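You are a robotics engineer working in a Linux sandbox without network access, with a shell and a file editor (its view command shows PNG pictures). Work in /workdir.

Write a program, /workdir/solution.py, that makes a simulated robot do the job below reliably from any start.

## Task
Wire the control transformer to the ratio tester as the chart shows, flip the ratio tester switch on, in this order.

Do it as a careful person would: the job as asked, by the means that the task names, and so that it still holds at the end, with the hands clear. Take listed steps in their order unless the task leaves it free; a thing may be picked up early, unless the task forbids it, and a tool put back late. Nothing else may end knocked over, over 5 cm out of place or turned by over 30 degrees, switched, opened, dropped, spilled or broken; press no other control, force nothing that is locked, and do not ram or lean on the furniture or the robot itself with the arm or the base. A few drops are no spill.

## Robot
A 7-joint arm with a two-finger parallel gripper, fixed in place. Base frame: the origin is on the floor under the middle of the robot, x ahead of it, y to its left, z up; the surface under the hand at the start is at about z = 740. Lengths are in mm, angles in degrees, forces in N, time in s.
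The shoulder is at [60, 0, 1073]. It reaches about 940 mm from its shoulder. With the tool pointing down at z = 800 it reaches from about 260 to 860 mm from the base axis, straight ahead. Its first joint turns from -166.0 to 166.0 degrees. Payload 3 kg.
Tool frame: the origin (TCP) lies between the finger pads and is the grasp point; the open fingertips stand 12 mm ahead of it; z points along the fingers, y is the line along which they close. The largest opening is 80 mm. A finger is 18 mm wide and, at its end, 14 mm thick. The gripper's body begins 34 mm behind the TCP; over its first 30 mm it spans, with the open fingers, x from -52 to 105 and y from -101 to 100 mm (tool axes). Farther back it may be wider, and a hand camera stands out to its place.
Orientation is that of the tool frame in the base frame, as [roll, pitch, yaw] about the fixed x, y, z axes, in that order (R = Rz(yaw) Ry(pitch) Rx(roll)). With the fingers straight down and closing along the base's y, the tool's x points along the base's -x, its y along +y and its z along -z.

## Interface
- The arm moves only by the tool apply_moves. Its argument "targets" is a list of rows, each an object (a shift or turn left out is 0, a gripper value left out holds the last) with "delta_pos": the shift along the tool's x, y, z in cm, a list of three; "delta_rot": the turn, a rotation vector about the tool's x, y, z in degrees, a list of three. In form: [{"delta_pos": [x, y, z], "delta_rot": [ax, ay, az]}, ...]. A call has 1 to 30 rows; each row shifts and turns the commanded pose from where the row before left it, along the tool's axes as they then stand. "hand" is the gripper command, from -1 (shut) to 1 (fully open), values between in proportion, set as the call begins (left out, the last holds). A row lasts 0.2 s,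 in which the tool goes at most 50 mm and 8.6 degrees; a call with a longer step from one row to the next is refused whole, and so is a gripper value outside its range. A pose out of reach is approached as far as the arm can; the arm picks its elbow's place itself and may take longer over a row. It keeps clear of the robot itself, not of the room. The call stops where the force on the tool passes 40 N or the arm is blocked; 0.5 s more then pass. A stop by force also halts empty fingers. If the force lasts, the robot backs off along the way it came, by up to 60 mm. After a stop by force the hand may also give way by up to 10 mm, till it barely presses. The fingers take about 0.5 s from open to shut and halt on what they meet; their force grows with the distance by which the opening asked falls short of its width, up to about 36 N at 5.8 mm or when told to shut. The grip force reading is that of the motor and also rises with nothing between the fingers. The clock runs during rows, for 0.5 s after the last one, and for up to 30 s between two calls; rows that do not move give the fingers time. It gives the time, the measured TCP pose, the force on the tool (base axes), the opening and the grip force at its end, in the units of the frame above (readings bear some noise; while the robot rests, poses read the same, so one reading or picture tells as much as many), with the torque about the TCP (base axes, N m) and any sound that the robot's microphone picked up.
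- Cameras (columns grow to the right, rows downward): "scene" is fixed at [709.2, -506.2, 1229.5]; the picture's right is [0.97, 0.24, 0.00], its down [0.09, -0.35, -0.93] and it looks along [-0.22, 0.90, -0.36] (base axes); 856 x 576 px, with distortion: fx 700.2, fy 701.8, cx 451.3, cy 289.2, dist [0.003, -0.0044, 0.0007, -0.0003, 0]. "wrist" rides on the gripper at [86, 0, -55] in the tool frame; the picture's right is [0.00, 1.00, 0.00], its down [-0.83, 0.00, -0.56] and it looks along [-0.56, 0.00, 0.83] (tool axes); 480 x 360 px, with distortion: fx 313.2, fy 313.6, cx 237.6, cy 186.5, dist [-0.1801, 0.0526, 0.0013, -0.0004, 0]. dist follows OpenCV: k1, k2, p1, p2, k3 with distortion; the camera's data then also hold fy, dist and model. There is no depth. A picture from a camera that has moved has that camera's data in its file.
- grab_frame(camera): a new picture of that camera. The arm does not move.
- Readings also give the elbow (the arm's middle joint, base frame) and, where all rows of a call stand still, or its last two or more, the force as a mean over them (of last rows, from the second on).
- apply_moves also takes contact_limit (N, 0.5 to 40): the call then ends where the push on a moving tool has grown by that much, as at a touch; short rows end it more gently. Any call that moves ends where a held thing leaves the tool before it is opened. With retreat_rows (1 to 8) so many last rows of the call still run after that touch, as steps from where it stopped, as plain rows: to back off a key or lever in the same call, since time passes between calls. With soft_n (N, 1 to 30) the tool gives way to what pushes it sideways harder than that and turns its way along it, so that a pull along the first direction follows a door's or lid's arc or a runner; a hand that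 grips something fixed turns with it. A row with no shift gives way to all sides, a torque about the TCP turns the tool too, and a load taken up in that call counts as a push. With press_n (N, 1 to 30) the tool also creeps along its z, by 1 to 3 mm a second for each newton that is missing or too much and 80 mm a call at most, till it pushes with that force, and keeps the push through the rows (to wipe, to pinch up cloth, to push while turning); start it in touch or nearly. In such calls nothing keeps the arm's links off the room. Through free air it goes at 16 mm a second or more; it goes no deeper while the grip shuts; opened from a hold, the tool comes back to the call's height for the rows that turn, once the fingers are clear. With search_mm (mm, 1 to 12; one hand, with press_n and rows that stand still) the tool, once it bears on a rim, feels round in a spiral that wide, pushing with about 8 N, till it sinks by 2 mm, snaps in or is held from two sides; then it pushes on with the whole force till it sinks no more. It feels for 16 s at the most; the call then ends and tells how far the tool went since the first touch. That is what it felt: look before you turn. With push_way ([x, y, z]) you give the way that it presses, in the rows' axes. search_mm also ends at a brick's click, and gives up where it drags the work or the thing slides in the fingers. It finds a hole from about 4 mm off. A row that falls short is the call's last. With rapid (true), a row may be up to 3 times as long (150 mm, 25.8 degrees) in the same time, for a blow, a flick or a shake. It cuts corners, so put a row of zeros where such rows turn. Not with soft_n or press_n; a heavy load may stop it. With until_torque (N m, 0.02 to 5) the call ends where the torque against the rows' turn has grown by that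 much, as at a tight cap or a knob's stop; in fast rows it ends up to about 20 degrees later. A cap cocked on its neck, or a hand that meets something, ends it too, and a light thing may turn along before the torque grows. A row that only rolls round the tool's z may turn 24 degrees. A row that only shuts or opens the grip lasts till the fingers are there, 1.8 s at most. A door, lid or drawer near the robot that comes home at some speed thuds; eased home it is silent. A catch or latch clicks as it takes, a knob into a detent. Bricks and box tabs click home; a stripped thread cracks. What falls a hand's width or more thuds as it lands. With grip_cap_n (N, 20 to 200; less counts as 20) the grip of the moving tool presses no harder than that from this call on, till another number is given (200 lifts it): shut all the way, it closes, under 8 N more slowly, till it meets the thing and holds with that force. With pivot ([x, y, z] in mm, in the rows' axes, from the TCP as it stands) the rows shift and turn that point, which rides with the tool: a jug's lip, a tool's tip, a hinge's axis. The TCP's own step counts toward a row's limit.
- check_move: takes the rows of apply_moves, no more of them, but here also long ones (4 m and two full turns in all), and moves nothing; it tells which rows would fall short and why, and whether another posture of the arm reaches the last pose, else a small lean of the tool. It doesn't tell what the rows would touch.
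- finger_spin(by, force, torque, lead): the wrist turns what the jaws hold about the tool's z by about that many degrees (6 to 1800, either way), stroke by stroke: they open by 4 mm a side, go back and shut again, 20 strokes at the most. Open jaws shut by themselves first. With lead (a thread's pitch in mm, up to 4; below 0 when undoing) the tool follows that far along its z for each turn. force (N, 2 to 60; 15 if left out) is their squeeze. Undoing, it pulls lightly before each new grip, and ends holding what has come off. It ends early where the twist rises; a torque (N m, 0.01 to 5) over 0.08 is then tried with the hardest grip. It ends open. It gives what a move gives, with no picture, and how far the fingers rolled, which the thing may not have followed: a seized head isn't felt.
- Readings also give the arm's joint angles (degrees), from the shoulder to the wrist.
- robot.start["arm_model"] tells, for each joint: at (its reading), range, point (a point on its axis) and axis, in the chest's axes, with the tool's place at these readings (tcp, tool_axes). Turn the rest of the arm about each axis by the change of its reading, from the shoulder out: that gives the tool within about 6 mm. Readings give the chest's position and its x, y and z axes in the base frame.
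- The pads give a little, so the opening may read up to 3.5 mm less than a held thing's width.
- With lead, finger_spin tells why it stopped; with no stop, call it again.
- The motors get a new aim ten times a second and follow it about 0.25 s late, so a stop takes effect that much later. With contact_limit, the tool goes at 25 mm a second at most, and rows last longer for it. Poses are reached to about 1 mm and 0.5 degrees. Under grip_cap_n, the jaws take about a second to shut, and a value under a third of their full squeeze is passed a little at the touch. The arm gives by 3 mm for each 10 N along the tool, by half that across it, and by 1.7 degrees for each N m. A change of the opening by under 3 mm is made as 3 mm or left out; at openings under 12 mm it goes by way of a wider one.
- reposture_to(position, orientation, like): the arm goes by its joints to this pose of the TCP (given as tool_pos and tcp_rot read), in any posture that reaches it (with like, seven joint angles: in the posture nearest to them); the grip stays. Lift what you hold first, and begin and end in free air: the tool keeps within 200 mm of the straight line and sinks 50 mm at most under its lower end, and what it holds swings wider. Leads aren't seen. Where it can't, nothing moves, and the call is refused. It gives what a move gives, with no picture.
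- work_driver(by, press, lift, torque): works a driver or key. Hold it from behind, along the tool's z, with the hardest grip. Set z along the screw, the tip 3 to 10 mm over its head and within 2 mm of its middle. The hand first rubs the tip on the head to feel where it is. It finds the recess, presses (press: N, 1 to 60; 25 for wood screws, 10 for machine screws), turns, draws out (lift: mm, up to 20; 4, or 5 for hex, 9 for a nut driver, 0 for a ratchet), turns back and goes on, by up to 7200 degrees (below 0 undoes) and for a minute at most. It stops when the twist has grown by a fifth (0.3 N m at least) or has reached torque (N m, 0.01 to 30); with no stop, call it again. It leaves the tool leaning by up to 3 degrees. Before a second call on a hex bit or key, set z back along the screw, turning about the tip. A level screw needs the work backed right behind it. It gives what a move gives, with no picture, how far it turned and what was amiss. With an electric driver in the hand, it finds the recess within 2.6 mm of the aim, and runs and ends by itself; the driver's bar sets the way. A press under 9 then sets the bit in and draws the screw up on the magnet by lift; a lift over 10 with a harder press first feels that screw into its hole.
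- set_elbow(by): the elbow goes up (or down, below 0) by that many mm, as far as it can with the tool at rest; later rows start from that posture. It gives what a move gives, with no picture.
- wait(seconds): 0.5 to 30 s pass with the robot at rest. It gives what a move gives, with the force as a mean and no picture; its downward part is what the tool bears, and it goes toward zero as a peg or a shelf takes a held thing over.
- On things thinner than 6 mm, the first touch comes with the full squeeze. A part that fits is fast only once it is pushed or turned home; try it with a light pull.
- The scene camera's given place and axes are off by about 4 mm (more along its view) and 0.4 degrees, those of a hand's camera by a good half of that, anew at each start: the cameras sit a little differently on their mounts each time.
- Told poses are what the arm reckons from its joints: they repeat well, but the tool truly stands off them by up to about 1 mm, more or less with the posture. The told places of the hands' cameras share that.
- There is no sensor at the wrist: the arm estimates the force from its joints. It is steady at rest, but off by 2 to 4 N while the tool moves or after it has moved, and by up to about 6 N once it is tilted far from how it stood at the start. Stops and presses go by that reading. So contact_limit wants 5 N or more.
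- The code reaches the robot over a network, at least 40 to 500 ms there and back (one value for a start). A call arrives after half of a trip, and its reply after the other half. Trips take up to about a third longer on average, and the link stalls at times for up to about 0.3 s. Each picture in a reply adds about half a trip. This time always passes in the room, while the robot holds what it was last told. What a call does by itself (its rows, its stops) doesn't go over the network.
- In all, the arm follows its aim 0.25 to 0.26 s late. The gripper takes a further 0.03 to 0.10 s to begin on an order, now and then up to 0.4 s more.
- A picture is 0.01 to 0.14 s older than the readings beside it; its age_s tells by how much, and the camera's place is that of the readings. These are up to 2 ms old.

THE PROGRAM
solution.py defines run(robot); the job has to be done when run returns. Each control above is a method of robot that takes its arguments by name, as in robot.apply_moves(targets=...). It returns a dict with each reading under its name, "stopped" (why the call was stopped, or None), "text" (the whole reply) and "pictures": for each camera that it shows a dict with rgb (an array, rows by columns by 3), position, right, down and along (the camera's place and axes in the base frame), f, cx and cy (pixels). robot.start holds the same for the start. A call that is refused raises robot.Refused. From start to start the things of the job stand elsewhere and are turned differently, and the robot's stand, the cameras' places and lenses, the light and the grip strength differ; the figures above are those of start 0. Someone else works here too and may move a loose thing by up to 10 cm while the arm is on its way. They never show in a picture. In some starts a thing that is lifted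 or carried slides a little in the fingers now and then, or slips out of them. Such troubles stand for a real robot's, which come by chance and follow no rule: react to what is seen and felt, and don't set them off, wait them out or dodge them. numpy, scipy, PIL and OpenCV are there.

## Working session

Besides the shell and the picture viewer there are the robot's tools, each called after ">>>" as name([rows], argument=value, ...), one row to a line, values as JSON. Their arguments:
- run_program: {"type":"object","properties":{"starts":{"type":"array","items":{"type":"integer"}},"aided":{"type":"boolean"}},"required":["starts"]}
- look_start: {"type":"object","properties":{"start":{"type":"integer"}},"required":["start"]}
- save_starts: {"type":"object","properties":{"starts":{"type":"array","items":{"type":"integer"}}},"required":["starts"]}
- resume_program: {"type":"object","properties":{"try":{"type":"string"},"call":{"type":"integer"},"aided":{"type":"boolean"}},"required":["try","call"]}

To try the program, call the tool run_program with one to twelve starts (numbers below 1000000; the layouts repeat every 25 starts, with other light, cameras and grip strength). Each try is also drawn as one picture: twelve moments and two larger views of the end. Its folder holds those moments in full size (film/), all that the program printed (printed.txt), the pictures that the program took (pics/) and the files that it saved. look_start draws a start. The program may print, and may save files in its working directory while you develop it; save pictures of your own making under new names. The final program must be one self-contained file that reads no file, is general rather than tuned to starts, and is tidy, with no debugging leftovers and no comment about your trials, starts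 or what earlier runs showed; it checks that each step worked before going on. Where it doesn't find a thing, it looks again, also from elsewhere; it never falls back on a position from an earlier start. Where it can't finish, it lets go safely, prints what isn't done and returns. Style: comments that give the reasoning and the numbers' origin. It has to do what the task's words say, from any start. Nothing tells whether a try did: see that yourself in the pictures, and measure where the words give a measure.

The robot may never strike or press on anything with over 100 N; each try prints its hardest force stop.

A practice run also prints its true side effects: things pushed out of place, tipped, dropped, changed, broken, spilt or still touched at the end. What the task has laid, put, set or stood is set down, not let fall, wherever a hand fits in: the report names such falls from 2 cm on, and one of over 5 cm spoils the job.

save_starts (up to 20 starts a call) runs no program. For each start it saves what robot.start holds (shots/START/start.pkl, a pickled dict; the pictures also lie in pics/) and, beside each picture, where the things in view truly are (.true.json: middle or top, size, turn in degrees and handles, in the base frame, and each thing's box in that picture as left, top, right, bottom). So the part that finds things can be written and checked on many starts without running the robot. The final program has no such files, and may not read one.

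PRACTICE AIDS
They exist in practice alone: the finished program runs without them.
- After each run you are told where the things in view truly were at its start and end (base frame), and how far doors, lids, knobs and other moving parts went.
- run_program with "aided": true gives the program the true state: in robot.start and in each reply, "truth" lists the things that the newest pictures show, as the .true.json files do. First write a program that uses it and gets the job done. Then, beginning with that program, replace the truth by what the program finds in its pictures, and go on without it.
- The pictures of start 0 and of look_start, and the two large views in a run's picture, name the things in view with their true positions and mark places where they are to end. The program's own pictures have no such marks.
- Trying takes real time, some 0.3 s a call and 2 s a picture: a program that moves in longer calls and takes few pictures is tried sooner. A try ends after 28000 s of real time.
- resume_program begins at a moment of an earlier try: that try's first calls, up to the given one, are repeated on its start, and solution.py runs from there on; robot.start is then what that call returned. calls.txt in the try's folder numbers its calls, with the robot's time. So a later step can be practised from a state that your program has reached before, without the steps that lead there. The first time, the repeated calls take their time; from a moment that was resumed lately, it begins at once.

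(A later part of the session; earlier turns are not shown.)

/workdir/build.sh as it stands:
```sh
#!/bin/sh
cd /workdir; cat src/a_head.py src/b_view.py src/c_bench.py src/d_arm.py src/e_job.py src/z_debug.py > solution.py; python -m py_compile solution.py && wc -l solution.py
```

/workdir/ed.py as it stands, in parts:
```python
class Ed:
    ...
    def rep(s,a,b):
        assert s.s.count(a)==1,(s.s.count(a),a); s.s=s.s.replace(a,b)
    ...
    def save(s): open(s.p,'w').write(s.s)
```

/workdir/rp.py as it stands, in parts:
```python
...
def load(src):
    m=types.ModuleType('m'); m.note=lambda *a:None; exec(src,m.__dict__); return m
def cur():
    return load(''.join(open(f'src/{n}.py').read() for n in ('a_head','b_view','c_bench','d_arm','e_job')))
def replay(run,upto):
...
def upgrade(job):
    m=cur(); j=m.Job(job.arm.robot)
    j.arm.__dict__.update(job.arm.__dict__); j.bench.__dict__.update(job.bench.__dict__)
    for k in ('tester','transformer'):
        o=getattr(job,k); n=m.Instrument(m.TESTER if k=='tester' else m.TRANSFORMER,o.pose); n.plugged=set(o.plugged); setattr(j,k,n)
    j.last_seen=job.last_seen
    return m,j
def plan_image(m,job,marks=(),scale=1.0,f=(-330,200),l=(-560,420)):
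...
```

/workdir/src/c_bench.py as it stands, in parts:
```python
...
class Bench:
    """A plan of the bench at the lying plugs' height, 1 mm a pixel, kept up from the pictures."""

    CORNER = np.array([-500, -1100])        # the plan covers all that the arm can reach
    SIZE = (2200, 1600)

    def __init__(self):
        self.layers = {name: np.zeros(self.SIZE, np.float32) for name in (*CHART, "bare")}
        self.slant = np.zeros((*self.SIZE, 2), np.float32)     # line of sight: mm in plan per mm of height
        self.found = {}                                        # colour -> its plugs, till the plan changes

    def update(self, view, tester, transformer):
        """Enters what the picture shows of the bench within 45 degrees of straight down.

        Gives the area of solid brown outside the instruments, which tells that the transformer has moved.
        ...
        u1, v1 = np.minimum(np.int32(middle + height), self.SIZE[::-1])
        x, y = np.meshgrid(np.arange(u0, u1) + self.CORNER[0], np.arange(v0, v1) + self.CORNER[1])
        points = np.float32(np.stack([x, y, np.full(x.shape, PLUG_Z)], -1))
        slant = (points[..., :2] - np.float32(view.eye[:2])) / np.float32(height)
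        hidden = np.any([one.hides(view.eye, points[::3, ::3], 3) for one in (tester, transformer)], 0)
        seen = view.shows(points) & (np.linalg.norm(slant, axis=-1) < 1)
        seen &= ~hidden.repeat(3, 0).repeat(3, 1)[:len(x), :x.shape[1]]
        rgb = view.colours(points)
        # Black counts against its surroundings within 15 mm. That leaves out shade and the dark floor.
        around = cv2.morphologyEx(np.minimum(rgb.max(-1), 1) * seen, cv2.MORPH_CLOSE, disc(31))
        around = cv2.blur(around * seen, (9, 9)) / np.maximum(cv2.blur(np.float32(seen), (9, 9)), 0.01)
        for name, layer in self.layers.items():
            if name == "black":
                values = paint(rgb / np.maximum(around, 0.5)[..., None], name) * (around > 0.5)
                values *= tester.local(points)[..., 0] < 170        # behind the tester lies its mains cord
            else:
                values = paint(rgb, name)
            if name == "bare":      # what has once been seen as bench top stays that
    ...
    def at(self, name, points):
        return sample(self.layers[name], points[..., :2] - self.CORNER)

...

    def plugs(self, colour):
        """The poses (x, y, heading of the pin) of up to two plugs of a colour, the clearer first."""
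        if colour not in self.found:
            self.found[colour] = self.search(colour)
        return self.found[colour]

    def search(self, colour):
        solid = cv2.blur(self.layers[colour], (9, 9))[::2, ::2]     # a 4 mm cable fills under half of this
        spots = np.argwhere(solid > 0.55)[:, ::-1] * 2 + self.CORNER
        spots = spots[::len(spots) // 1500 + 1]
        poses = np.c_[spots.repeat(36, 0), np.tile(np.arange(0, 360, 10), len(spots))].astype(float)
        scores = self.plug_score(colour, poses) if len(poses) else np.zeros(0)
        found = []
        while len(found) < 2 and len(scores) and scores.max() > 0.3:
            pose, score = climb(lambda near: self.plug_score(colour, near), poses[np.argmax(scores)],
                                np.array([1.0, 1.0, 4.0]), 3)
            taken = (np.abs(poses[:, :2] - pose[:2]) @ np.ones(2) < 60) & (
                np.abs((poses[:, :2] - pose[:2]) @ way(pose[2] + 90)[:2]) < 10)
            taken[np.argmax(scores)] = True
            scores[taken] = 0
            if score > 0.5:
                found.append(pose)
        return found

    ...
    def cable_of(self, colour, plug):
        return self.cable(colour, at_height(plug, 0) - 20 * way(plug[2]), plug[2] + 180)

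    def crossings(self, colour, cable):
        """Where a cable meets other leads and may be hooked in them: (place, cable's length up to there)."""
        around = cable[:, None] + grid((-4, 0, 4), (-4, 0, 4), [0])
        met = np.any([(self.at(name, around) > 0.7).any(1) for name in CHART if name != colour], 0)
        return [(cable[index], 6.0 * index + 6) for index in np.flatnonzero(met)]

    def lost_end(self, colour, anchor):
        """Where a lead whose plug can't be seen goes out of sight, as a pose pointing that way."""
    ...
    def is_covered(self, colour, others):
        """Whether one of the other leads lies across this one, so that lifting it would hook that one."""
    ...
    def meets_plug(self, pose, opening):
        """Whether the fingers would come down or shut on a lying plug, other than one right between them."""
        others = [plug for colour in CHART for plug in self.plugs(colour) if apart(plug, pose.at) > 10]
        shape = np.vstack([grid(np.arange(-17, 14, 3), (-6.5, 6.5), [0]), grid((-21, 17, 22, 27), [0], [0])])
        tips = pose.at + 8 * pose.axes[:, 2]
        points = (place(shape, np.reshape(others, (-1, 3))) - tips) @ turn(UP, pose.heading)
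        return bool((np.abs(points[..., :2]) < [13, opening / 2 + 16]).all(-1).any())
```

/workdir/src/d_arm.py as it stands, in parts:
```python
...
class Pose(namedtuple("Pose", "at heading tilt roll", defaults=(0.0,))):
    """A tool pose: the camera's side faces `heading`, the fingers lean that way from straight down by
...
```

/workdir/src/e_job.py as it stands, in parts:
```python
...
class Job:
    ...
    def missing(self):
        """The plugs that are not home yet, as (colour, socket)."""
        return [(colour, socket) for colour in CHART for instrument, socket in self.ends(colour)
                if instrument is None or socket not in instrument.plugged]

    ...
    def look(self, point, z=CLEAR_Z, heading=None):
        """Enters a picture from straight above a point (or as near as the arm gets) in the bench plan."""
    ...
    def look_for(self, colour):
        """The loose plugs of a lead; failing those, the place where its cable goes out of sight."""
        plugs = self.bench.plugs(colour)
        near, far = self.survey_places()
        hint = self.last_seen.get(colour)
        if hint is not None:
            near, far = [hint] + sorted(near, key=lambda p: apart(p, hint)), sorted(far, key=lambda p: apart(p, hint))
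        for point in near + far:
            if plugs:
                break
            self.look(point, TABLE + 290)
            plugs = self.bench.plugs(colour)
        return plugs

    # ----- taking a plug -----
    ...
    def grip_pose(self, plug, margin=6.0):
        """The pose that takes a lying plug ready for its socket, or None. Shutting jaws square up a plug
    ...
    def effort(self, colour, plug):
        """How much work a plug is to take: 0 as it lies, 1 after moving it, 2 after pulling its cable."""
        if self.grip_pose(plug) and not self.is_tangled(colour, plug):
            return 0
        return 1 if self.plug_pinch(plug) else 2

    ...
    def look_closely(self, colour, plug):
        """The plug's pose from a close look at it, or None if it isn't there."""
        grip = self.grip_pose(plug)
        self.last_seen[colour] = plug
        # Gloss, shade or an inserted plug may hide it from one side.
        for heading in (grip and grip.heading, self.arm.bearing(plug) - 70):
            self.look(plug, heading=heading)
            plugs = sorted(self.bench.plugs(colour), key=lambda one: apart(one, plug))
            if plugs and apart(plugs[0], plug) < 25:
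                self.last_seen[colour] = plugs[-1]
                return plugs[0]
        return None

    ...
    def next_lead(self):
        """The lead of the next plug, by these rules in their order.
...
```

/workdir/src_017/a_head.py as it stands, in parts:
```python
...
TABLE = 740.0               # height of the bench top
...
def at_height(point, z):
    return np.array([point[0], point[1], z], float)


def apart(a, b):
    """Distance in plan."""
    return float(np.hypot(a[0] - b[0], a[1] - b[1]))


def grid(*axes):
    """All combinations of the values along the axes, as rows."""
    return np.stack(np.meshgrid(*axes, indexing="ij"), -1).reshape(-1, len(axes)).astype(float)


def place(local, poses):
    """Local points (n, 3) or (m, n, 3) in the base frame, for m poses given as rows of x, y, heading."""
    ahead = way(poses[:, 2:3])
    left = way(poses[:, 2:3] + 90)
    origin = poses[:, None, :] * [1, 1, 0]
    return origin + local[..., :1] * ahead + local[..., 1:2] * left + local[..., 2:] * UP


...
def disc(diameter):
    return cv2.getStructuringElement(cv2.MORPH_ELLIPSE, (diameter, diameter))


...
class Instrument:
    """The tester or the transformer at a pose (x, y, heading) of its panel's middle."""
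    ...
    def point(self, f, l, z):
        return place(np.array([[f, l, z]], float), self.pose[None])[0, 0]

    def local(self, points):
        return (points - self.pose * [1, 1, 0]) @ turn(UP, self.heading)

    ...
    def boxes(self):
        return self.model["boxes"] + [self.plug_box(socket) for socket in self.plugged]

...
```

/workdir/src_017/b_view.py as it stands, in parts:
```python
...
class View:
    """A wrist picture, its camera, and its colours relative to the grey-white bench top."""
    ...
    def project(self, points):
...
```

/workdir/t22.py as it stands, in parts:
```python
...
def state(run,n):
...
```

```bash
cd /workdir && cat rp.py t22.py t24.py chk.py lg.py lp.py ed.py; ls runs; df -h . | tail -1; nproc
```

```text
# replay a run's log up to a call with that run's own program; gives the job rebuilt on the present sources
import pickle,types,numpy as np,os,cv2
from scipy.spatial.transform import Rotation
np.set_printoptions(precision=1,suppress=True,linewidth=200)
class Stop(BaseException): pass
def load(src):
    m=types.ModuleType('m'); m.note=lambda *a:None; exec(src,m.__dict__); return m
def cur():
    return load(''.join(open(f'src/{n}.py').read() for n in ('a_head','b_view','c_bench','d_arm','e_job')))
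def replay(run,upto):
    st,L=pickle.load(open(f'runs/{run}/log.pkl','rb'))
    m=load(open(f'runs/{run}/solution.py').read().split('\nimport pickle, traceback')[0])
    class R:
        class Refused(Exception): pass
        start=st; n=0; free=False
        def __getattr__(s,name):
            def call(**kw):
                if s.free: assert name=='check_move'; s.checks+=1; return {'text':'every row is in reach'}
                if s.n>=upto: raise Stop
                if L[s.n][0]!=name: raise s.Refused('diverged')
                s.n+=1; o=L[s.n-1][2]
                if 'refused' in o: raise s.Refused(o['refused'])
                return o
            return call
    r=R(); jobs=[]; init=m.Job.__init__
    def i2(s,robot): init(s,robot); jobs.append(s)
    m.Job.__init__=i2
    try: m.run(r)
    except Stop: pass
    r.free=True; r.checks=0
    return m,jobs[0],L
def upgrade(job):
    m=cur(); j=m.Job(job.arm.robot)
    j.arm.__dict__.update(job.arm.__dict__); j.bench.__dict__.update(job.bench.__dict__)
    for k in ('tester','transformer'):
        o=getattr(job,k); n=m.Instrument(m.TESTER if k=='tester' else m.TRANSFORMER,o.pose); n.plugged=set(o.plugged); setattr(j,k,n)
    j.last_seen=job.last_seen
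    return m,j
def plan_image(m,job,marks=(),scale=1.0,f=(-330,200),l=(-560,420)):
    F,Lf=np.meshgrid(np.arange(f[1],f[0],-1/scale),np.arange(l[1],l[0],-1/scale),indexing='ij')
    P=m.place(np.stack([F,Lf,0*F],-1).reshape(-1,3),job.tester.pose[None]).reshape(*F.shape,3)
    im=np.repeat((60+140*job.bench.at('bare',P))[...,None],3,-1)
    for c,bgr in dict(black=(0,0,0),red=(0,0,255),yellow=(0,220,255),blue=(255,80,0)).items():
        a=job.bench.at(c,P)[...,None]; im=im*(1-a)+a*np.array(bgr)
    im=np.ascontiguousarray(np.uint8(im))
    px=lambda p:tuple(int(v) for v in ((l[1]-job.tester.local(m.at_height(p,0))[1])*scale,(f[1]-job.tester.local(m.at_height(p,0))[0])*scale))
    for I in job.instruments:
        for f0,f1,l0,l1,t in I.boxes(): cv2.polylines(im,[np.int32([px(I.point(a,b,0)) for a,b in((f0,l0),(f0,l1),(f1,l1),(f1,l0))])],True,(255,255,255),1)
    for p,col in marks:
        cv2.circle(im,px(p),3,col,-1)
        if len(p)==3: cv2.line(im,px(p),px(m.at_height(p,0)+22*m.way(p[2])),col,1)
    return im
from rp import *
import sys
def state(run,n):
    f=f'v/st_{run}_{n}.pkl'
    if not os.path.exists(f):
        m,job,L=replay(run,n)
        d=dict(arm={k:v for k,v in job.arm.__dict__.items() if k!='robot'},bench=job.bench.__dict__,ins=[(i.pose,i.plugged) for i in job.instruments],last=job.last_seen,start=job.arm.robot.start)
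        pickle.dump(d,open(f,'wb'))
    d=pickle.load(open(f,'rb')); m=cur()
    class R:
        class Refused(Exception): pass
        start=d['start']
        def check_move(s,**kw): return {'text':'every row is in reach'}
    j=m.Job(R()); j.arm.__dict__.update(d['arm']); j.bench.__dict__.update(d['bench']); j.last_seen=d['last']
    j.tester,j.transformer=[m.Instrument(mod,p) for mod,(p,_) in zip((m.TESTER,m.TRANSFORMER),d['ins'])]
    j.tester.plugged,j.transformer.plugged=[set(p) for _,p in d['ins']]
    return m,j
if __name__=='__main__':
    state(sys.argv[1],int(sys.argv[2]))
# single-picture plug detection against the truth, over aided logs
from rp import *
import glob,sys,re
m=cur(); rows=[]
for d in sorted(glob.glob('runs/01[56]_*')):
    st,L=pickle.load(open(d+'/log.pkl','rb'))
    line=open(d+'/notes.txt').readline()
    ps=[np.array(x.split(),float) for x in re.findall(r'\[([-\d. ]+)\]',line)]
    if len(ps)!=2: continue
    te,tr=m.Instrument(m.TESTER,ps[0]),m.Instrument(m.TRANSFORMER,ps[1]); white=None; err=np.zeros(3); n=0
    for i,(name,kw,o) in enumerate(L[:620],1):
        if name!='grab_frame': continue
        tool=(np.array(o['tool_pos']),Rotation.from_euler('xyz',o['tcp_rot'],degrees=True).as_matrix())
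        v=m.View(o['pictures']['wrist'],tool,o['width'],err,white); white=v.white; n+=1
        if n==1: err=m.mount_error(v); continue
        if o['width']<70 or abs(o['tcp_rot'][1]+30)>2: continue
        T=[t for t in o['truth'] if 'plug' in t['name']]
        for I in (te,tr):
            for s,l in I.sockets.items():
                if any(np.linalg.norm(np.array(t['centre'])-I.point(-13,l,790))<8 for t in T): I.plugged.add(s)
        b=m.Bench(); b.update(v,te,tr)
        for c in m.CHART:
            tt=[t for t in T if t['name'].startswith(c) and t['centre'][2]<760]
            for p in b.plugs(c):
                e=min([(m.apart(p,t['centre']),abs(m.wrap(p[2]-t['yaw']-90))) for t in tt],default=(99,99))
                rows.append((d[5:],i,c,int(tool[0][2]),float(b.plug_score(c,p[None])[0]),*e,*p))
pickle.dump(rows,open('v/rows.pkl','wb'))
for z in (0,1):
    R=[r for r in rows if (r[3]>950)==z]; good=[r for r in R if r[5]<6]
    print('high' if z else 'close',len(R),len(good),'score pct',np.percentile([r[4]*100 for r in good],[1,5,25,50]),'err',np.percentile([r[5] for r in good],[50,95,100]),'ang',np.percentile([min(r[6],180-r[6]) for r in good],[50,95,100]))
    for r in R:
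        if r[5]>=6: print('  false',r[:4],np.round(r[4:],2).tolist())
# summary of runs: python chk.py 015
import sys,glob,re,os
for d in sorted(glob.glob(f'runs/{sys.argv[1]}_*'),key=lambda d:int(d.split('start')[1])):
    if not os.path.exists(d+'/notes.txt'): print(d,'no notes'); continue
    N=open(d+'/notes.txt').read().splitlines()
    f=[l.split()[2][:3]+l.split()[-1] for l in N if ' fetch ' in l]
    pr=sum(' probe ' in l for l in N); 
    print(d[5:],' '.join(f),'| probes',pr,'snaps',sum('snap' in l for l in N),'short',sum('travel short' in l for l in N),'trouble',sum('TROUBLE' in l for l in N))
    if len(sys.argv)>2:
        for l in N:
            if re.search(sys.argv[2],l): print('    ',l[:190])
import sys,pickle,numpy as np
st,L=pickle.load(open(f'runs/{sys.argv[1]}/log.pkl','rb'))
a,b=(int(sys.argv[2]),int(sys.argv[3])) if len(sys.argv)>2 else (0,9999)
for i,(n,kw,o) in enumerate(L,1):
    if not a<=i<=b: continue
    if 'refused' in o: print(i,n,'REFUSED',o['refused'][:90]); continue
    if n=='check_move': print(i,'check',o['text'][:110]); continue
    if n=='grab_frame':
        print(i,'pic',[(t['name'],t['centre'],t['yaw']) for t in o.get('truth',[]) if 'plug' in t['name']] if len(sys.argv)>4 else ''); continue
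    print(i,n[:5],len(kw.get('targets',[])),{k:round(v,2) for k,v in kw.items() if isinstance(v,(int,float))},o['time'],o['tool_pos'],o['tcp_rot'],np.round(o['joint angles']).astype(int).tolist(),o['ft_force'],o['width'],o['stopped'] or '',o.get('heard',''))
# sheet of logged pictures: python lp.py RUN call call ... 
import sys,pickle,numpy as np,cv2
st,L=pickle.load(open(f'runs/{sys.argv[1]}/log.pkl','rb'))
ims=[]
pics=[i for i,(n,k,o) in enumerate(L,1) if n=='grab_frame']
want=[max([p for p in pics if p<=int(a)]) for a in sys.argv[2:]] or pics
for i in want:
    im=np.ascontiguousarray(L[i-1][2]['pictures']['wrist']['rgb'][...,::-1]); cv2.putText(im,str(i),(5,20),0,0.7,(0,0,255),2); ims.append(im)
c=3 if len(ims)<=9 else 4 if len(ims)<=16 else 6
c=min(c,len(ims))
while len(ims)%c: ims.append(np.zeros_like(ims[0]))
S=np.vstack([np.hstack(ims[i:i+c]) for i in range(0,len(ims),c)])
if S.shape[1]>1500: S=cv2.resize(S,None,fx=1500/S.shape[1],fy=1500/S.shape[1],interpolation=cv2.INTER_AREA)
cv2.imwrite('v/p.png',S)
class Ed:
    def __init__(s,p): s.p='/workdir/src/'+p; s.s=open(s.p).read()
    def rep(s,a,b):
        assert s.s.count(a)==1,(s.s.count(a),a); s.s=s.s.replace(a,b)
    def cut(s,a,b,new):
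        assert s.s.count(a)==1,(s.s.count(a),a); i=s.s.index(a); j=s.s.index(b,i+1) if b else len(s.s); s.s=s.s[:i]+new+s.s[j:]
    def save(s): open(s.p,'w').write(s.s)
003_start3
004_start3
005_start3
006_start3
007_start25
007_start26
007_start27
007_start28
007_start29
007_start30
007_start31
007_start32
007_start33
007_start34
007_start35
007_start36
008_start37
008_start38
008_start39
008_start40
008_start41
008_start42
008_start43
008_start44
008_start45
008_start46
008_start47
008_start49
009_start3
010_start5
011_start0
012_start0
013_start12
013_start5
014_start12
014_start13
014_start20
014_start5
015_start0
015_start1
015_start2
015_start3
015_start4
015_start6
015_start7
015_start8
016_start1
016_start2
016_start20
016_start3
016_start4
016_start7
016_start8
016_start9
017_start60
017_start61
017_start64
017_start65
017_start66
017_start67
017_start68
017_start69
017_start71
017_start72
017_start73
017_start74
018_start73
019_start73
/dev/vda        252G  3.3G   78G   5% /
2
```

```bash
cd /workdir && python - <<'E'
import pickle
st,L=pickle.load(open('runs/016_start3/log.pkl','rb'))
for n,kw,o in L[:6]: print(n,list(o.keys()))
E
python - <<'E'
s=open('/workdir/t24.py').read()
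s=s.replace("""        if name!='grab_frame': continue
        tool=(np.array(o['tool_pos']),Rotation.from_euler('xyz',o['tcp_rot'],degrees=True).as_matrix())
""","""        if name!='grab_frame':
            if 'tool_pos' in o: rd=o
            continue
        o={**rd,**o}
        tool=(np.array(o['tool_pos']),Rotation.from_euler('xyz',o['tcp_rot'],degrees=True).as_matrix())
""").replace("white=None; err","rd=st; white=None; err")
open('/workdir/t24.py','w').write(s)
E
cd /workdir; time python t24.py 2>&1 | tail -40
```

```text
grab_frame ['stopped', 'text', 'taken', 'truth', 'pictures']
apply_moves ['stopped', 'text', 'time', 'tool_pos', 'tcp_rot', 'ft_force', 'ft_torque', 'width', 'finger_force', 'joint angles', 'elbow', "joints allow a turn about the tool's z of", 'chest position', 'chest axes', 'truth', 'pictures']
grab_frame ['stopped', 'text', 'taken', 'truth', 'pictures']
apply_moves ['stopped', 'text', 'time', 'tool_pos', 'tcp_rot', 'ft_force', 'ft_torque', 'width', 'finger_force', 'joint angles', 'elbow', "joints allow a turn about the tool's z of", 'chest position', 'chest axes', 'truth', 'pictures']
grab_frame ['stopped', 'text', 'taken', 'truth', 'pictures']
apply_moves ['stopped', 'text', 'time', 'tool_pos', 'tcp_rot', 'ft_force', 'ft_torque', 'width', 'finger_force', 'joint angles', 'elbow', "joints allow a turn about the tool's z of", 'chest position', 'chest axes', 'truth', 'pictures']
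  false ('016_start8', 228, 'blue', 890) [0.51, 175.33, 67.0, 536.0, 425.0, 324.0]
  false ('016_start8', 244, 'blue', 889) [0.53, 166.8, 64.0, 483.5, 467.75, 321.0]
  false ('016_start8', 402, 'yellow', 929) [0.51, 99.0, 99.0, 410.0, 446.0, 307.0]
  false ('016_start8', 402, 'blue', 929) [0.62, 99.0, 99.0, 461.5, 363.5, 302.0]
  false ('016_start8', 408, 'blue', 930) [0.61, 99.0, 99.0, 461.0, 362.5, 303.0]
high 448 414 score pct [67.7 83.5 91.2 95.4] err [1.3 2.9 4.8] ang [ 1.  3. 62.]
  false ('015_start0', 70, 'yellow', 1030) [0.9, 6.18, 1.0, 862.0, 273.5, 8.0]
  false ('015_start0', 196, 'black', 1030) [0.51, 231.28, 144.0, 46.25, 518.25, 310.0]
  false ('015_start2', 163, 'black', 1030) [0.7, 96.28, 100.0, 178.25, 666.75, 181.0]
  false ('015_start3', 16, 'black', 1029) [0.73, 752.7, 73.0, 298.0, -218.25, 90.0]
  false ('015_start3', 218, 'yellow', 1030) [0.68, 20.25, 2.0, 601.25, -344.25, 334.0]
  false ('015_start3', 218, 'yellow', 1030) [0.67, 19.79, 2.0, 625.25, -301.25, 334.0]
  false ('015_start3', 416, 'black', 1030) [0.58, 215.83, 63.0, 445.25, 258.25, 319.0]
  false ('015_start6', 16, 'black', 1029) [0.91, 791.15, 76.0, 503.5, 54.5, 308.0]
  false ('015_start6', 16, 'black', 1029) [0.88, 774.02, 119.0, 490.0, 66.75, 143.0]
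  false ('015_start7', 168, 'yellow', 1030) [0.58, 212.15, 84.0, 465.5, 259.25, 64.0]
  false ('015_start7', 203, 'yellow', 1029) [0.66, 99.0, 99.0, 374.0, 326.5, 126.0]
  false ('015_start8', 45, 'yellow', 1029) [0.51, 28.3, 1.0, 797.25, 262.75, 50.0]
  false ('016_start2', 112, 'black', 1030) [0.66, 19.23, 2.0, 238.75, 719.25, 79.0]
  false ('016_start2', 112, 'black', 1030) [0.57, 95.84, 99.0, 179.75, 666.0, 180.0]
  false ('016_start2', 141, 'black', 1029) [0.6, 97.0, 99.0, 178.0, 666.0, 180.0]
  false ('016_start2', 322, 'yellow', 1029) [0.53, 99.0, 99.0, 525.75, 205.0, 8.0]
  false ('016_start20', 47, 'red', 1029) [0.51, 338.2, 78.0, 508.0, 423.0, 61.0]
  false ('016_start20', 136, 'red', 1029) [0.66, 99.0, 99.0, 312.0, 394.5, 256.0]
  false ('016_start20', 136, 'black', 1029) [0.76, 16.02, 0.0, 191.0, 737.75, 51.0]
  false ('016_start20', 136, 'black', 1029) [0.74, 18.72, 1.0, 150.5, 766.5, 52.0]
  false ('016_start3', 16, 'black', 1029) [0.72, 752.49, 73.0, 298.0, -218.0, 90.0]
  false ('016_start3', 23, 'black', 1029) [0.59, 441.55, 116.0, 297.0, 233.0, 261.0]
  false ('016_start3', 23, 'black', 1029) [0.52, 30.81, 4.0, 647.0, 460.0, 20.0]
  false ('016_start3', 82, 'black', 1029) [0.6, 23.53, 0.0, 661.25, 409.0, 13.0]
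  false ('016_start3', 82, 'black', 1029) [0.55, 420.23, 113.0, 296.25, 253.0, 260.0]
  false ('016_start3', 110, 'black', 1030) [0.8, 11.4, 1.0, 673.0, 412.0, 14.0]
  false ('016_start3', 110, 'black', 1030) [0.56, 88.11, 5.0, 590.5, 450.25, 20.0]
  false ('016_start3', 138, 'black', 1029) [0.51, 27.59, 1.0, 657.25, 408.25, 12.0]
  false ('016_start7', 318, 'red', 1030) [0.52, 99.0, 99.0, 290.25, 385.5, 244.0]
  false ('016_start7', 444, 'yellow', 1029) [0.5, 88.22, 177.0, 483.5, 267.75, 118.0]
  false ('016_start8', 167, 'black', 1030) [0.66, 24.82, 1.0, 258.0, 806.75, 58.0]
  false ('016_start8', 221, 'blue', 1028) [0.89, 99.0, 99.0, 450.0, 282.0, 270.0]
  false ('016_start8', 221, 'blue', 1028) [0.89, 99.0, 99.0, 359.5, 171.0, 270.0]
  false ('016_start8', 237, 'blue', 1029) [0.51, 180.7, 68.0, 561.5, 381.5, 189.0]
real	2m53.488s
user	2m53.726s
sys	0m1.547s
```

```bash
cd /workdir && python - <<'E'
import pickle,numpy as np
rows=pickle.load(open('v/rows.pkl','rb'))
for z in (0,1):
    R=[r for r in rows if (r[3]>950)==z]; good=[r for r in R if r[5]<6]
    print('high' if z else 'close',len(R),len(good),'score pct',np.percentile([r[4]*100 for r in good],[0,1,3,5,25,50]),'err',np.percentile([r[5] for r in good],[50,95,100]),'ang',np.percentile([min(r[6],180-r[6]) for r in good],[50,95,100]))
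    if z==0:
        for r in R:
            if r[5]>=6: print('  false',r[:4],np.round(r[4:],2).tolist())
        for r in good:
            if r[4]<0.68 or min(r[6],180-r[6])>8: print('  weak',r[:4],np.round(r[4:],2).tolist())
E
```

```text
close 441 391 score pct [74.90437031 79.55670297 88.88373435 92.22576022 95.97356021 97.65418768] err [1.06066017 2.3316907  4.50693909] ang [ 1.  4. 64.]
  false ('015_start0', 147, 'black', 889) [0.52, 53.25, 173.0, 164.0, 628.0, 216.0]
  false ('015_start0', 282, 'yellow', 890) [0.62, 99.0, 99.0, 363.5, 343.5, 243.0]
  false ('015_start0', 282, 'yellow', 890) [0.51, 99.0, 99.0, 388.5, 400.0, 71.0]
  false ('015_start0', 282, 'blue', 890) [0.58, 99.0, 99.0, 434.5, 287.5, 153.0]
  false ('015_start1', 22, 'black', 891) [0.53, 65.18, 177.0, 61.0, 603.75, 261.0]
  false ('015_start1', 70, 'black', 889) [0.85, 11.07, 0.0, 119.75, 647.0, 78.0]
  false ('015_start1', 70, 'black', 889) [0.75, 18.36, 1.0, 70.0, 649.75, 77.0]
  false ('015_start1', 180, 'yellow', 890) [0.93, 7.11, 3.0, 768.5, 129.5, 51.0]
  false ('015_start1', 180, 'yellow', 890) [0.62, 18.95, 3.0, 722.25, 147.75, 51.0]
  false ('015_start2', 49, 'yellow', 889) [0.53, 16.25, 9.0, 588.0, 35.75, 67.0]
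  false ('015_start2', 99, 'black', 889) [0.67, 19.78, 10.0, 286.5, 711.0, 71.0]
  false ('015_start2', 121, 'black', 889) [0.64, 95.37, 100.0, 178.5, 667.75, 181.0]
  false ('015_start2', 149, 'black', 890) [0.69, 94.92, 99.0, 180.0, 667.0, 180.0]
  false ('015_start2', 290, 'black', 889) [0.72, 95.3, 101.0, 180.0, 666.5, 182.0]
  false ('015_start2', 290, 'black', 889) [0.52, 70.44, 58.0, 211.5, 675.0, 23.0]
  false ('015_start3', 464, 'red', 889) [0.51, 99.0, 99.0, 457.25, 149.0, 255.0]
  false ('015_start8', 401, 'red', 930) [0.51, 99.0, 99.0, 411.75, 452.0, 143.0]
  false ('015_start8', 407, 'red', 929) [0.51, 99.0, 99.0, 411.5, 452.25, 143.0]
  false ('016_start1', 23, 'black', 889) [0.52, 65.18, 177.0, 61.0, 603.75, 261.0]
  false ('016_start1', 84, 'yellow', 889) [0.94, 8.0, 3.0, 768.0, 128.75, 51.0]
  false ('016_start1', 84, 'yellow', 889) [0.64, 22.41, 1.0, 718.0, 146.5, 53.0]
  false ('016_start2', 115, 'black', 890) [0.88, 7.67, 0.0, 240.5, 730.75, 81.0]
  false ('016_start2', 115, 'black', 890) [0.7, 12.26, 4.0, 288.5, 718.25, 77.0]
  false ('016_start2', 144, 'black', 889) [0.65, 22.39, 12.0, 285.75, 708.5, 69.0]
  false ('016_start2', 199, 'black', 890) [0.6, 81.68, 72.0, 192.25, 674.0, 9.0]
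  false ('016_start2', 385, 'black', 889) [0.69, 99.0, 99.0, 272.0, 354.5, 263.0]
  false ('016_start2', 385, 'black', 889) [0.51, 99.0, 99.0, 262.75, 349.25, 245.0]
  false ('016_start2', 393, 'black', 930) [0.52, 99.0, 99.0, 288.0, 368.5, 288.0]
  false ('016_start20', 80, 'blue', 890) [0.51, 18.82, 162.0, 313.0, 473.5, 221.0]
  false ('016_start20', 291, 'red', 890) [0.56, 99.0, 99.0, 311.5, 404.75, 80.0]
  false ('016_start20', 293, 'blue', 890) [0.64, 99.0, 99.0, 475.0, 322.0, 78.0]
  false ('016_start20', 293, 'blue', 890) [0.64, 99.0, 99.0, 472.25, 282.0, 275.0]
  false ('016_start20', 295, 'black', 930) [0.5, 99.0, 99.0, 408.25, 338.75, 290.0]
  false ('016_start20', 295, 'yellow', 930) [0.5, 99.0, 99.0, 405.25, 306.25, 293.0]
  false ('016_start20', 301, 'black', 929) [0.51, 99.0, 99.0, 408.25, 339.0, 290.0]
  false ('016_start20', 301, 'yellow', 929) [0.5, 99.0, 99.0, 405.75, 305.25, 292.0]
  false ('016_start3', 26, 'black', 889) [0.67, 19.47, 1.0, 678.0, 415.75, 16.0]
  false ('016_start3', 26, 'black', 889) [0.64, 23.72, 0.0, 654.5, 459.5, 16.0]
  false ('016_start3', 50, 'black', 890) [0.58, 122.48, 167.0, 563.0, 396.0, 180.0]
  false ('016_start3', 506, 'yellow', 889) [0.51, 29.03, 3.0, 594.0, -339.25, 335.0]
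  false ('016_start7', 269, 'red', 889) [0.56, 99.0, 99.0, 405.25, 385.25, 63.0]
  false ('016_start7', 295, 'red', 889) [0.52, 99.0, 99.0, 398.0, 371.0, 53.0]
  false ('016_start7', 327, 'red', 889) [0.54, 99.0, 99.0, 383.0, 352.5, 226.0]
  false ('016_start8', 173, 'black', 890) [0.59, 28.63, 1.0, 298.5, 777.75, 58.0]
  false ('016_start8', 205, 'black', 890) [0.52, 30.99, 2.0, 297.25, 775.75, 57.0]
  false ('016_start8', 228, 'blue', 890) [0.51, 175.33, 67.0, 536.0, 425.0, 324.0]
  false ('016_start8', 244, 'blue', 889) [0.53, 166.8, 64.0, 483.5, 467.75, 321.0]
  false ('016_start8', 402, 'yellow', 929) [0.51, 99.0, 99.0, 410.0, 446.0, 307.0]
  false ('016_start8', 402, 'blue', 929) [0.62, 99.0, 99.0, 461.5, 363.5, 302.0]
  false ('016_start8', 408, 'blue', 930) [0.61, 99.0, 99.0, 461.0, 362.5, 303.0]
  weak ('015_start2', 168, 'blue', 890) [0.95, 1.95, 17.0, 212.75, 478.5, 95.0]
  weak ('015_start7', 200, 'red', 889) [0.98, 0.75, 167.0, 605.0, 250.25, 0.0]
  weak ('015_start7', 206, 'red', 890) [0.97, 0.0, 167.0, 605.0, 251.0, 0.0]
  weak ('015_start7', 213, 'red', 889) [0.97, 1.0, 167.0, 605.0, 250.0, 0.0]
  weak ('015_start7', 220, 'red', 889) [0.97, 1.0, 167.0, 605.0, 250.0, 0.0]
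  weak ('015_start7', 227, 'red', 889) [0.97, 0.0, 167.0, 605.0, 251.0, 0.0]
  weak ('015_start7', 234, 'red', 889) [0.98, 0.0, 167.0, 605.0, 251.0, 0.0]
  weak ('015_start8', 140, 'blue', 889) [0.97, 1.35, 34.0, 339.5, 683.75, 83.0]
  weak ('016_start2', 199, 'blue', 890) [0.96, 1.46, 163.0, 21.25, 645.75, 105.0]
  weak ('016_start8', 228, 'blue', 890) [0.99, 0.35, 63.0, 388.25, 330.75, 194.0]
  weak ('016_start8', 234, 'blue', 890) [0.99, 0.56, 64.0, 388.25, 331.5, 193.0]
  weak ('016_start8', 244, 'blue', 889) [0.97, 0.35, 61.0, 388.25, 330.75, 196.0]
high 448 414 score pct [50.21617413 67.69660121 79.36039191 83.45464557 91.20526016 95.37352324] err [1.27475488 2.85043856 4.80234318] ang [ 1.  3. 62.]
```

```bash
cd /workdir && python lp.py 015_start1 70 180 && cp v/p.png v/a.png && python lp.py 015_start6 16 && cp v/p.png v/b.png && python lp.py 016_start8 221 && cp v/p.png v/c.png && python lp.py 015_start2 290 && cp v/p.png v/d.png && python lp.py 015_start3 16 && python - <<'E'
import cv2,numpy as np
a,b,c,d,e=[cv2.imread(f'/workdir/v/{n}.png') for n in 'abcdp']
cv2.imwrite('/workdir/v/p.png',np.vstack([np.hstack([a,b]),np.hstack([c,d,e])]))
E
```

```text
(no output)
```

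View /workdir/v/p.png

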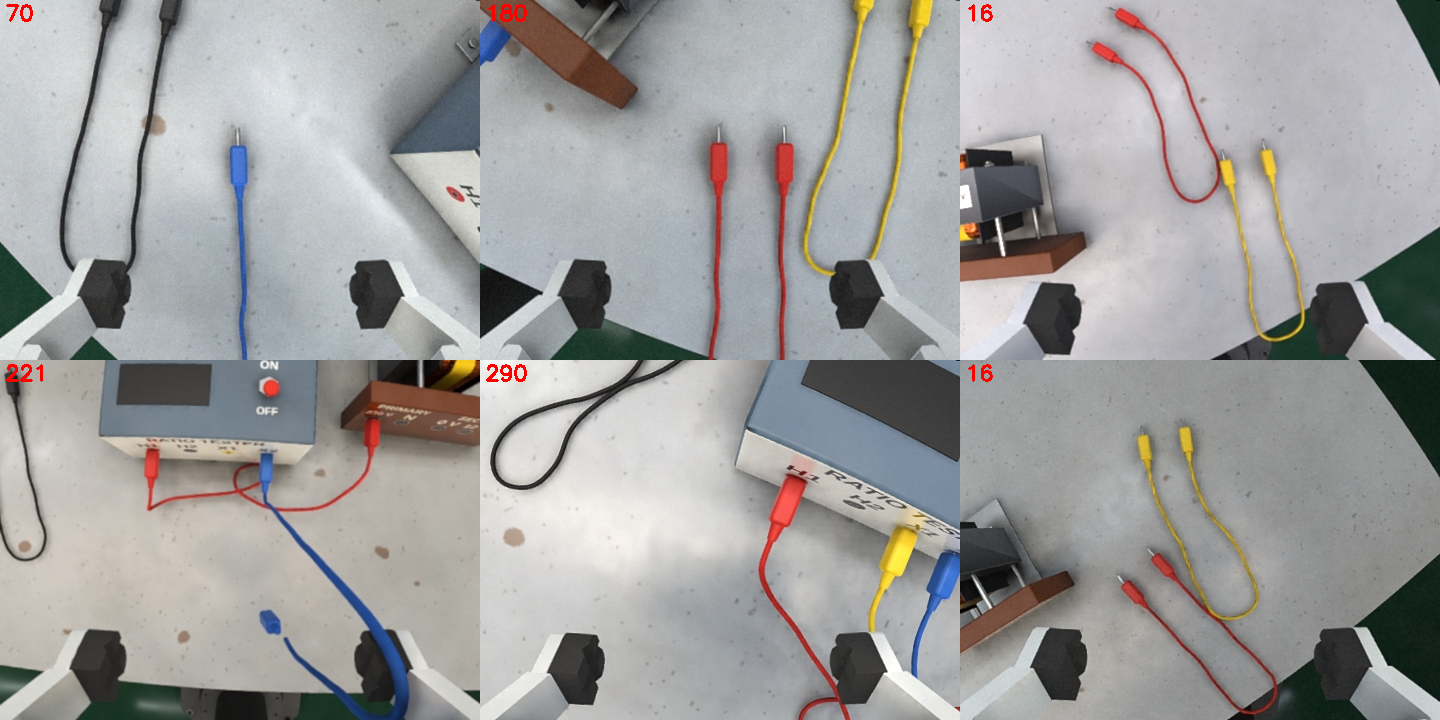

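```bash
cd /workdir && cat > t25.py <<'E'
from rp import *
import re
m=cur()
for d,ps_ in (('015_start6',[(503.5,54.5),(490,66.75)]),('015_start3',[(298,-218.25)])):
    st,L=pickle.load(open(f'runs/{d}/log.pkl','rb'))
    line=open(f'runs/{d}/notes.txt').readline(); print(line)
    ps=[np.array(x.split(),float) for x in re.findall(r'\[([-\d. ]+)\]',line)]
    te,tr=m.Instrument(m.TESTER,ps[0]),m.Instrument(m.TRANSFORMER,ps[1])
    rd=[o for n,k,o in L[:16] if 'tool_pos' in o][-1]
    tool=(np.array(rd['tool_pos']),Rotation.from_euler('xyz',rd['tcp_rot'],degrees=True).as_matrix())
    v=m.View(L[15][2]['pictures']['wrist'],tool,rd['width'],np.zeros(3),None)
    im=np.ascontiguousarray(L[15][2]['pictures']['wrist']['rgb'][...,::-1])
    for p in ps_:
        print(tr.local(m.at_height(p,0)), v.project(m.at_height(p,746.5)))
        cv2.circle(im,tuple(int(x) for x in v.project(m.at_height(p,746.5))),6,(0,255,0),1)
    for f0,f1,l0,l1,top in tr.boxes():
        for z in (740,top):
            cv2.polylines(im,[np.int32(v.project(np.array([tr.point(a,b,z) for a,b in((f0,l0),(f0,l1),(f1,l1),(f1,l0))])))],True,(255,0,255),1)
    cv2.imwrite(f'v/{d}.png',cv2.resize(im,None,fx=1.5,fy=1.5))
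cv2.imwrite('v/p.png',np.hstack([cv2.imread('v/015_start6.png'),cv2.imread('v/015_start3.png')]))
E
python t25.py
```

```text
[9|13s] instruments [364.  612.7  45. ] [495.2 420.1  23.5]

[-138.2 -338.6    0. ] [330.9 320.6]
[-145.7 -322.     0. ] [318.9 327.8]
[9|9s] instruments [589.6 225.2   0.1] [578.1 -41.3  -7.3]

[-255.3 -211.1    0. ] [294.2 345.3]
```

View /workdir/v/p.png

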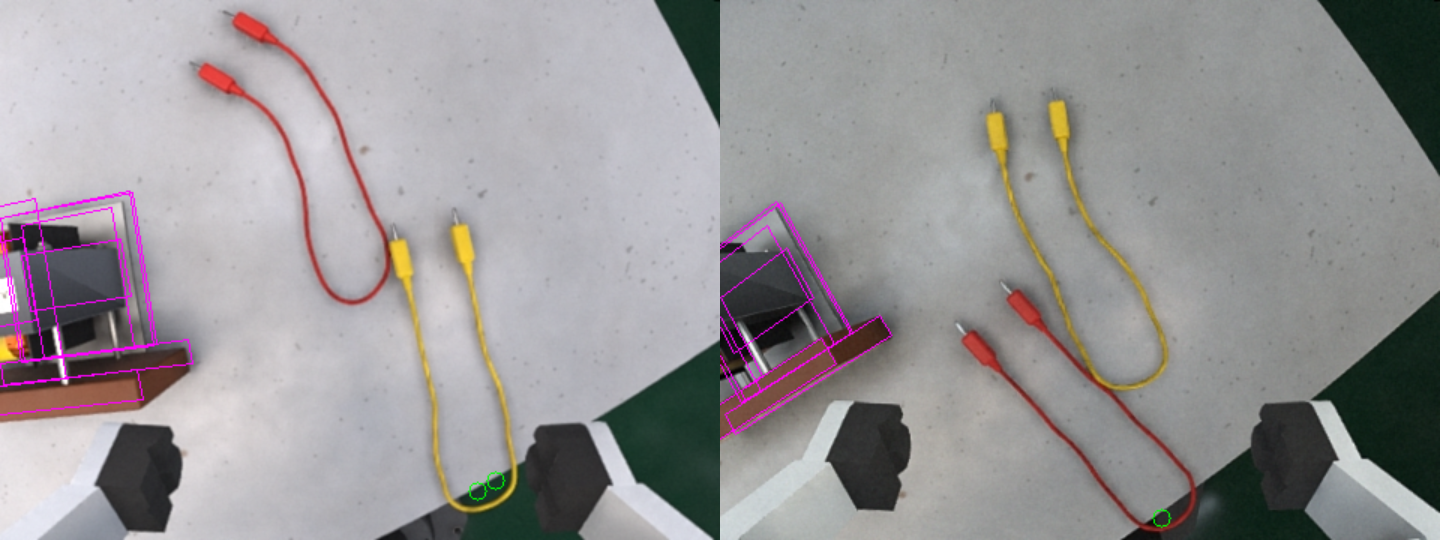

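```bash
cd /workdir && cat > e4.py <<'E'
from ed import Ed
e=Ed('c_bench.py')
e.rep("""        # Black counts against its surroundings within 15 mm. That leaves out shade and the dark floor.
        around = cv2.morphologyEx(np.minimum(rgb.max(-1), 1) * seen, cv2.MORPH_CLOSE, disc(31))""",
"""        # Black counts against the grey around it, within 15 mm. That leaves out shade and the dark floor.
        around = cv2.morphologyEx(np.minimum(rgb.min(-1), 1) * seen, cv2.MORPH_CLOSE, disc(31))""")
e.rep('''    def plugs(self, colour):
        """The poses (x, y, heading of the pin) of up to two plugs of a colour, the clearer first."""
        if colour not in self.found:
            self.found[colour] = self.search(colour)
        return self.found[colour]
''','''    def plugs(self, colour, least=CLEAR):
        """The poses (x, y, heading of the pin) of up to two plugs of a colour, the clearer first."""
        if colour not in self.found:
            self.found[colour] = self.search(colour)
        return [pose for pose, score in self.found[colour] if score > least]
''')
e.rep("""            if score > 0.5:
                found.append(pose)
""","""            found.append((pose, score))
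""")
e.rep("""    SIZE = (2200, 1600)
""","""    SIZE = (2200, 1600)
    CLEAR, FAINT = 0.72, 0.52               # a free plug scores over 0.8; a covered one, or two cables, less
""")
e.save()
e=Ed('e_job.py')
e.rep('''        """The loose plugs of a lead; failing those, the place where its cable goes out of sight."""
        plugs = self.bench.plugs(colour)
''','''        """The loose plugs of a lead. Faint ones count only when no clear one is seen anywhere."""
''')
e.rep("""            if plugs:
                break
            self.look(point, TABLE + 290)
            plugs = self.bench.plugs(colour)
        return plugs
""","""            if self.bench.plugs(colour):
                break
            self.look(point, TABLE + 290)
        return self.bench.plugs(colour) or self.bench.plugs(colour, Bench.FAINT)
""")
e.rep("""        grip = self.grip_pose(plug)
        self.last_seen[colour] = plug
""","""        grip = self.grip_pose(plug)
        least = Bench.CLEAR if self.bench.plugs(colour) else Bench.FAINT
        self.last_seen[colour] = plug
""")
e.rep("plugs = sorted(self.bench.plugs(colour), key=lambda one: apart(one, plug))","plugs = sorted(self.bench.plugs(colour, least), key=lambda one: apart(one, plug))")
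e.save()
E
python e4.py && ./build.sh && ls v/*.pkl && cat > t26.py <<'E'
from t22 import *
import time,glob
for f in sorted(glob.glob('v/st_*.pkl')):
    run,n=f[5:-4].rsplit('_',1)
    m,j=state(run,int(n)); j.bench.found={}
    j.survey=lambda:None
    m.note=lambda *a:print('   ',*a)
    t=time.time(); print(run,n,j.missing())
    for c in m.CHART: j.bench.plugs(c); print('  ',c,[(p,round(s,2)) for p,s in j.bench.found[c]])
    print('  next',j.next_lead(),round(time.time()-t,1))
    for c in m.CHART:
        for p in j.bench.plugs(c): print('  ',c,p,j.effort(c,p))
m,j=state(run,int(n)); j.bench=m.Bench()
print(j.bench.meets_plug(m.Pose(np.array([500,0,750.]),0,25),28), j.bench.is_covered('red',['blue']), j.bench.crossings('red',np.zeros((0,3))), j.bench.lost_end('red',np.zeros(3)))
E
python t26.py
```

```text
1616 solution.py
v/rows.pklTraceback (most recent call last):
  File "/workdir/t26.py", line 13, in <module>
    m,j=state(run,int(n)); j.bench=m.Bench()
              ^^^
NameError: name 'run' is not defined
```

```bash
cd /workdir && cat > t26.py <<'E'
from rp import *
import time,sys
ims=[]
for run,n in (('017_start73',60),('017_start73',300),('017_start74',200),('016_start7',190)):
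    m0,j0,L=replay(run,n); m,j=upgrade(j0); j.bench.found={}
    j.survey=lambda:None
    m.note=lambda *a:print('   ',*a)
    t=time.time(); print(run,n,j.missing())
    for c in m.CHART: j.bench.plugs(c); print('  ',c,[(p,round(s,2)) for p,s in j.bench.found[c]])
    print('  next',j.next_lead(),round(time.time()-t,1))
    for c in m.CHART:
        for p in j.bench.plugs(c): print('  ',c,p,j.effort(c,p))
j.bench=m.Bench()
print(j.bench.meets_plug(m.Pose(np.array([500,0,750.]),0,25),28), j.bench.is_covered('red',['blue']), j.bench.crossings('red',np.zeros((0,3))), j.bench.lost_end('red',np.zeros(3)))
E
time python t26.py
```

```text
017_start73 60 [('red', 'H1'), ('black', 'H2'), ('black', 'N'), ('yellow', 'X1'), ('yellow', '24 V'), ('blue', 'X2'), ('blue', '0 V')]
   red [(array([614.2, 192.2,  12. ]), 0.91), (array([379. , 227.2, 230. ]), 0.34)]
   black [(array([258., 754.,  58.]), 0.94), (array([219.8, 785.5,  60. ]), 0.84)]
   yellow [(array([888., 165.,  50.]), 0.97), (array([849.5, 197.2,  50. ]), 0.94)]
   blue [(array([305.2, 678.2,  19. ]), 1.0), (array([319.8, 627.8,  23. ]), 1.0)]
    ranks {'red': (0, 0, 0, 0, 401), 'black': (0, 0, 1, 1, 443), 'yellow': (0, 0, 0, 1, 612), 'blue': (0, 0, 1, 1, 304)}
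  next red 0.7
   red [614.2 192.2  12. ] 0
   black [258. 754.  58.] 0
   black [219.8 785.5  60. ] 0
   yellow [888. 165.  50.] 0
   yellow [849.5 197.2  50. ] 0
   blue [305.2 678.2  19. ] 0
   blue [319.8 627.8  23. ] 1
017_start73 300 [('black', 'N'), ('yellow', 'X1'), ('yellow', '24 V')]
   red [(array([328.5, 460.2, 299. ]), 0.33)]
   black [(array([330.8, 509.2,  92. ]), 0.93), (array([347.8, 402. , 281. ]), 0.45)]
   yellow [(array([888., 165.,  49.]), 0.96), (array([849.5, 197.5,  50. ]), 0.94)]
   blue [(array([418.8, 344.2, 179. ]), 0.62), (array([457.5, 371. , 317. ]), 0.35)]
    ranks {'black': (0, 0, 0, 0, 39), 'yellow': (0, 0, 0, 1, 612)}
  next black 0.4
   black [330.8 509.2  92. ] 2
   yellow [888. 165.  49.] 0
   yellow [849.5 197.5  50. ] 0
017_start74 200 [('black', 'H2'), ('black', 'N'), ('yellow', 'X1'), ('yellow', '24 V'), ('blue', '0 V')]
   red [(array([426.2, 483. ,  82. ]), 0.33)]
   black [(array([586.2, 753. , 301. ]), 0.67), (array([551., 947.,  60.]), 0.63)]
   yellow [(array([918.5, 124. ,  11. ]), 0.9), (array([907.5, 174.2,  13. ]), 0.84)]
   blue []
    ranks {'black': (0, 0, 0, 1, 1000), 'yellow': (0, 0, 0, 1, 639), 'blue': (0, 0, 0, 0, 1000)}
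  next blue 0.4
   yellow [918.5 124.   11. ] 0
   yellow [907.5 174.2  13. ] 0
016_start7 190 [('red', 'H1'), ('yellow', 'X1'), ('yellow', '24 V')]
   red []
   black []
   yellow [(array([864.5, 143.5,  31. ]), 0.99), (array([839.8, 187.8,  29. ]), 0.99)]
   blue []
    ranks {'red': (0, 0, 0, 0, 1150), 'yellow': (0, 0, 0, 1, 650)}
  next red 0.3
   yellow [864.5 143.5  31. ] 0
   yellow [839.8 187.8  29. ] 0
False False [] None
real	0m38.252s
user	0m37.495s
sys	0m1.294s
```

```bash
cd /workdir && cat > t27.py <<'E'
from rp import *
m0,j0,L=replay('017_start73',60); m,j=upgrade(j0); j.bench.found={}
marks=[]
for colour,others in (('black',['blue']),('blue',['black'])):
    for plug in j.bench.plugs(colour):
        cable=j.bench.cable_of(colour,plug)
        points = m.place(m.grid((0, 1.5, 3, 4.5), (-2, 0, 2), [0]), cable).reshape(-1, 3, 3)
        own=j.bench.at(colour,points).max(1); oth=j.bench.at(others[0],points).max(1)
        k=np.flatnonzero((oth>0.7)&(own<0.4))
        print(colour,len(cable),k,np.round(own[k],2).tolist())
        marks+=[(points[i,1,:2],(0,255,0) if colour=='black' else (255,0,255)) for i in k]
cv2.imwrite('v/a.png',plan_image(m,j,marks,2.5,f=(-230,120),l=(100,400)))
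m0,j0,L=replay('017_start74',200); m,j=upgrade(j0); j.bench.found={}
cv2.imwrite('v/b.png',plan_image(m,j,[(p,(0,255,0)) for p in j.bench.plugs('black',0.5)],2.5,f=(-150,200),l=(50,350)))
cv2.imwrite('v/p.png',np.hstack([cv2.imread('v/a.png'),cv2.imread('v/b.png')]))
E
python t27.py
```

```text
black 72 [120 121 125 126 127 200 201 202 203] [0.0, 0.1899999976158142, 0.3199999928474426, 0.019999999552965164, 0.0, 0.0, 0.0, 0.07999999821186066, 0.3700000047683716]
black 72 [105 106 107 180 181 182 186 187] [0.07000000029802322, 0.0, 0.1599999964237213, 0.0, 0.05999999865889549, 0.23000000417232513, 0.23000000417232513, 0.019999999552965164]
blue 72 [ 64  65  66 172 173 174 175 178 179] [0.07999999821186066, 0.019999999552965164, 0.20000000298023224, 0.0, 0.0, 0.05999999865889549, 0.28999999165534973, 0.2800000011920929, 0.05000000074505806]
blue 72 [124 128 129 130 131 135 236 237 238] [0.23000000417232513, 0.07000000029802322, 0.009999999776482582, 0.0, 0.07000000029802322, 0.23999999463558197, 0.17000000178813934, 0.009999999776482582, 0.07000000029802322]
```

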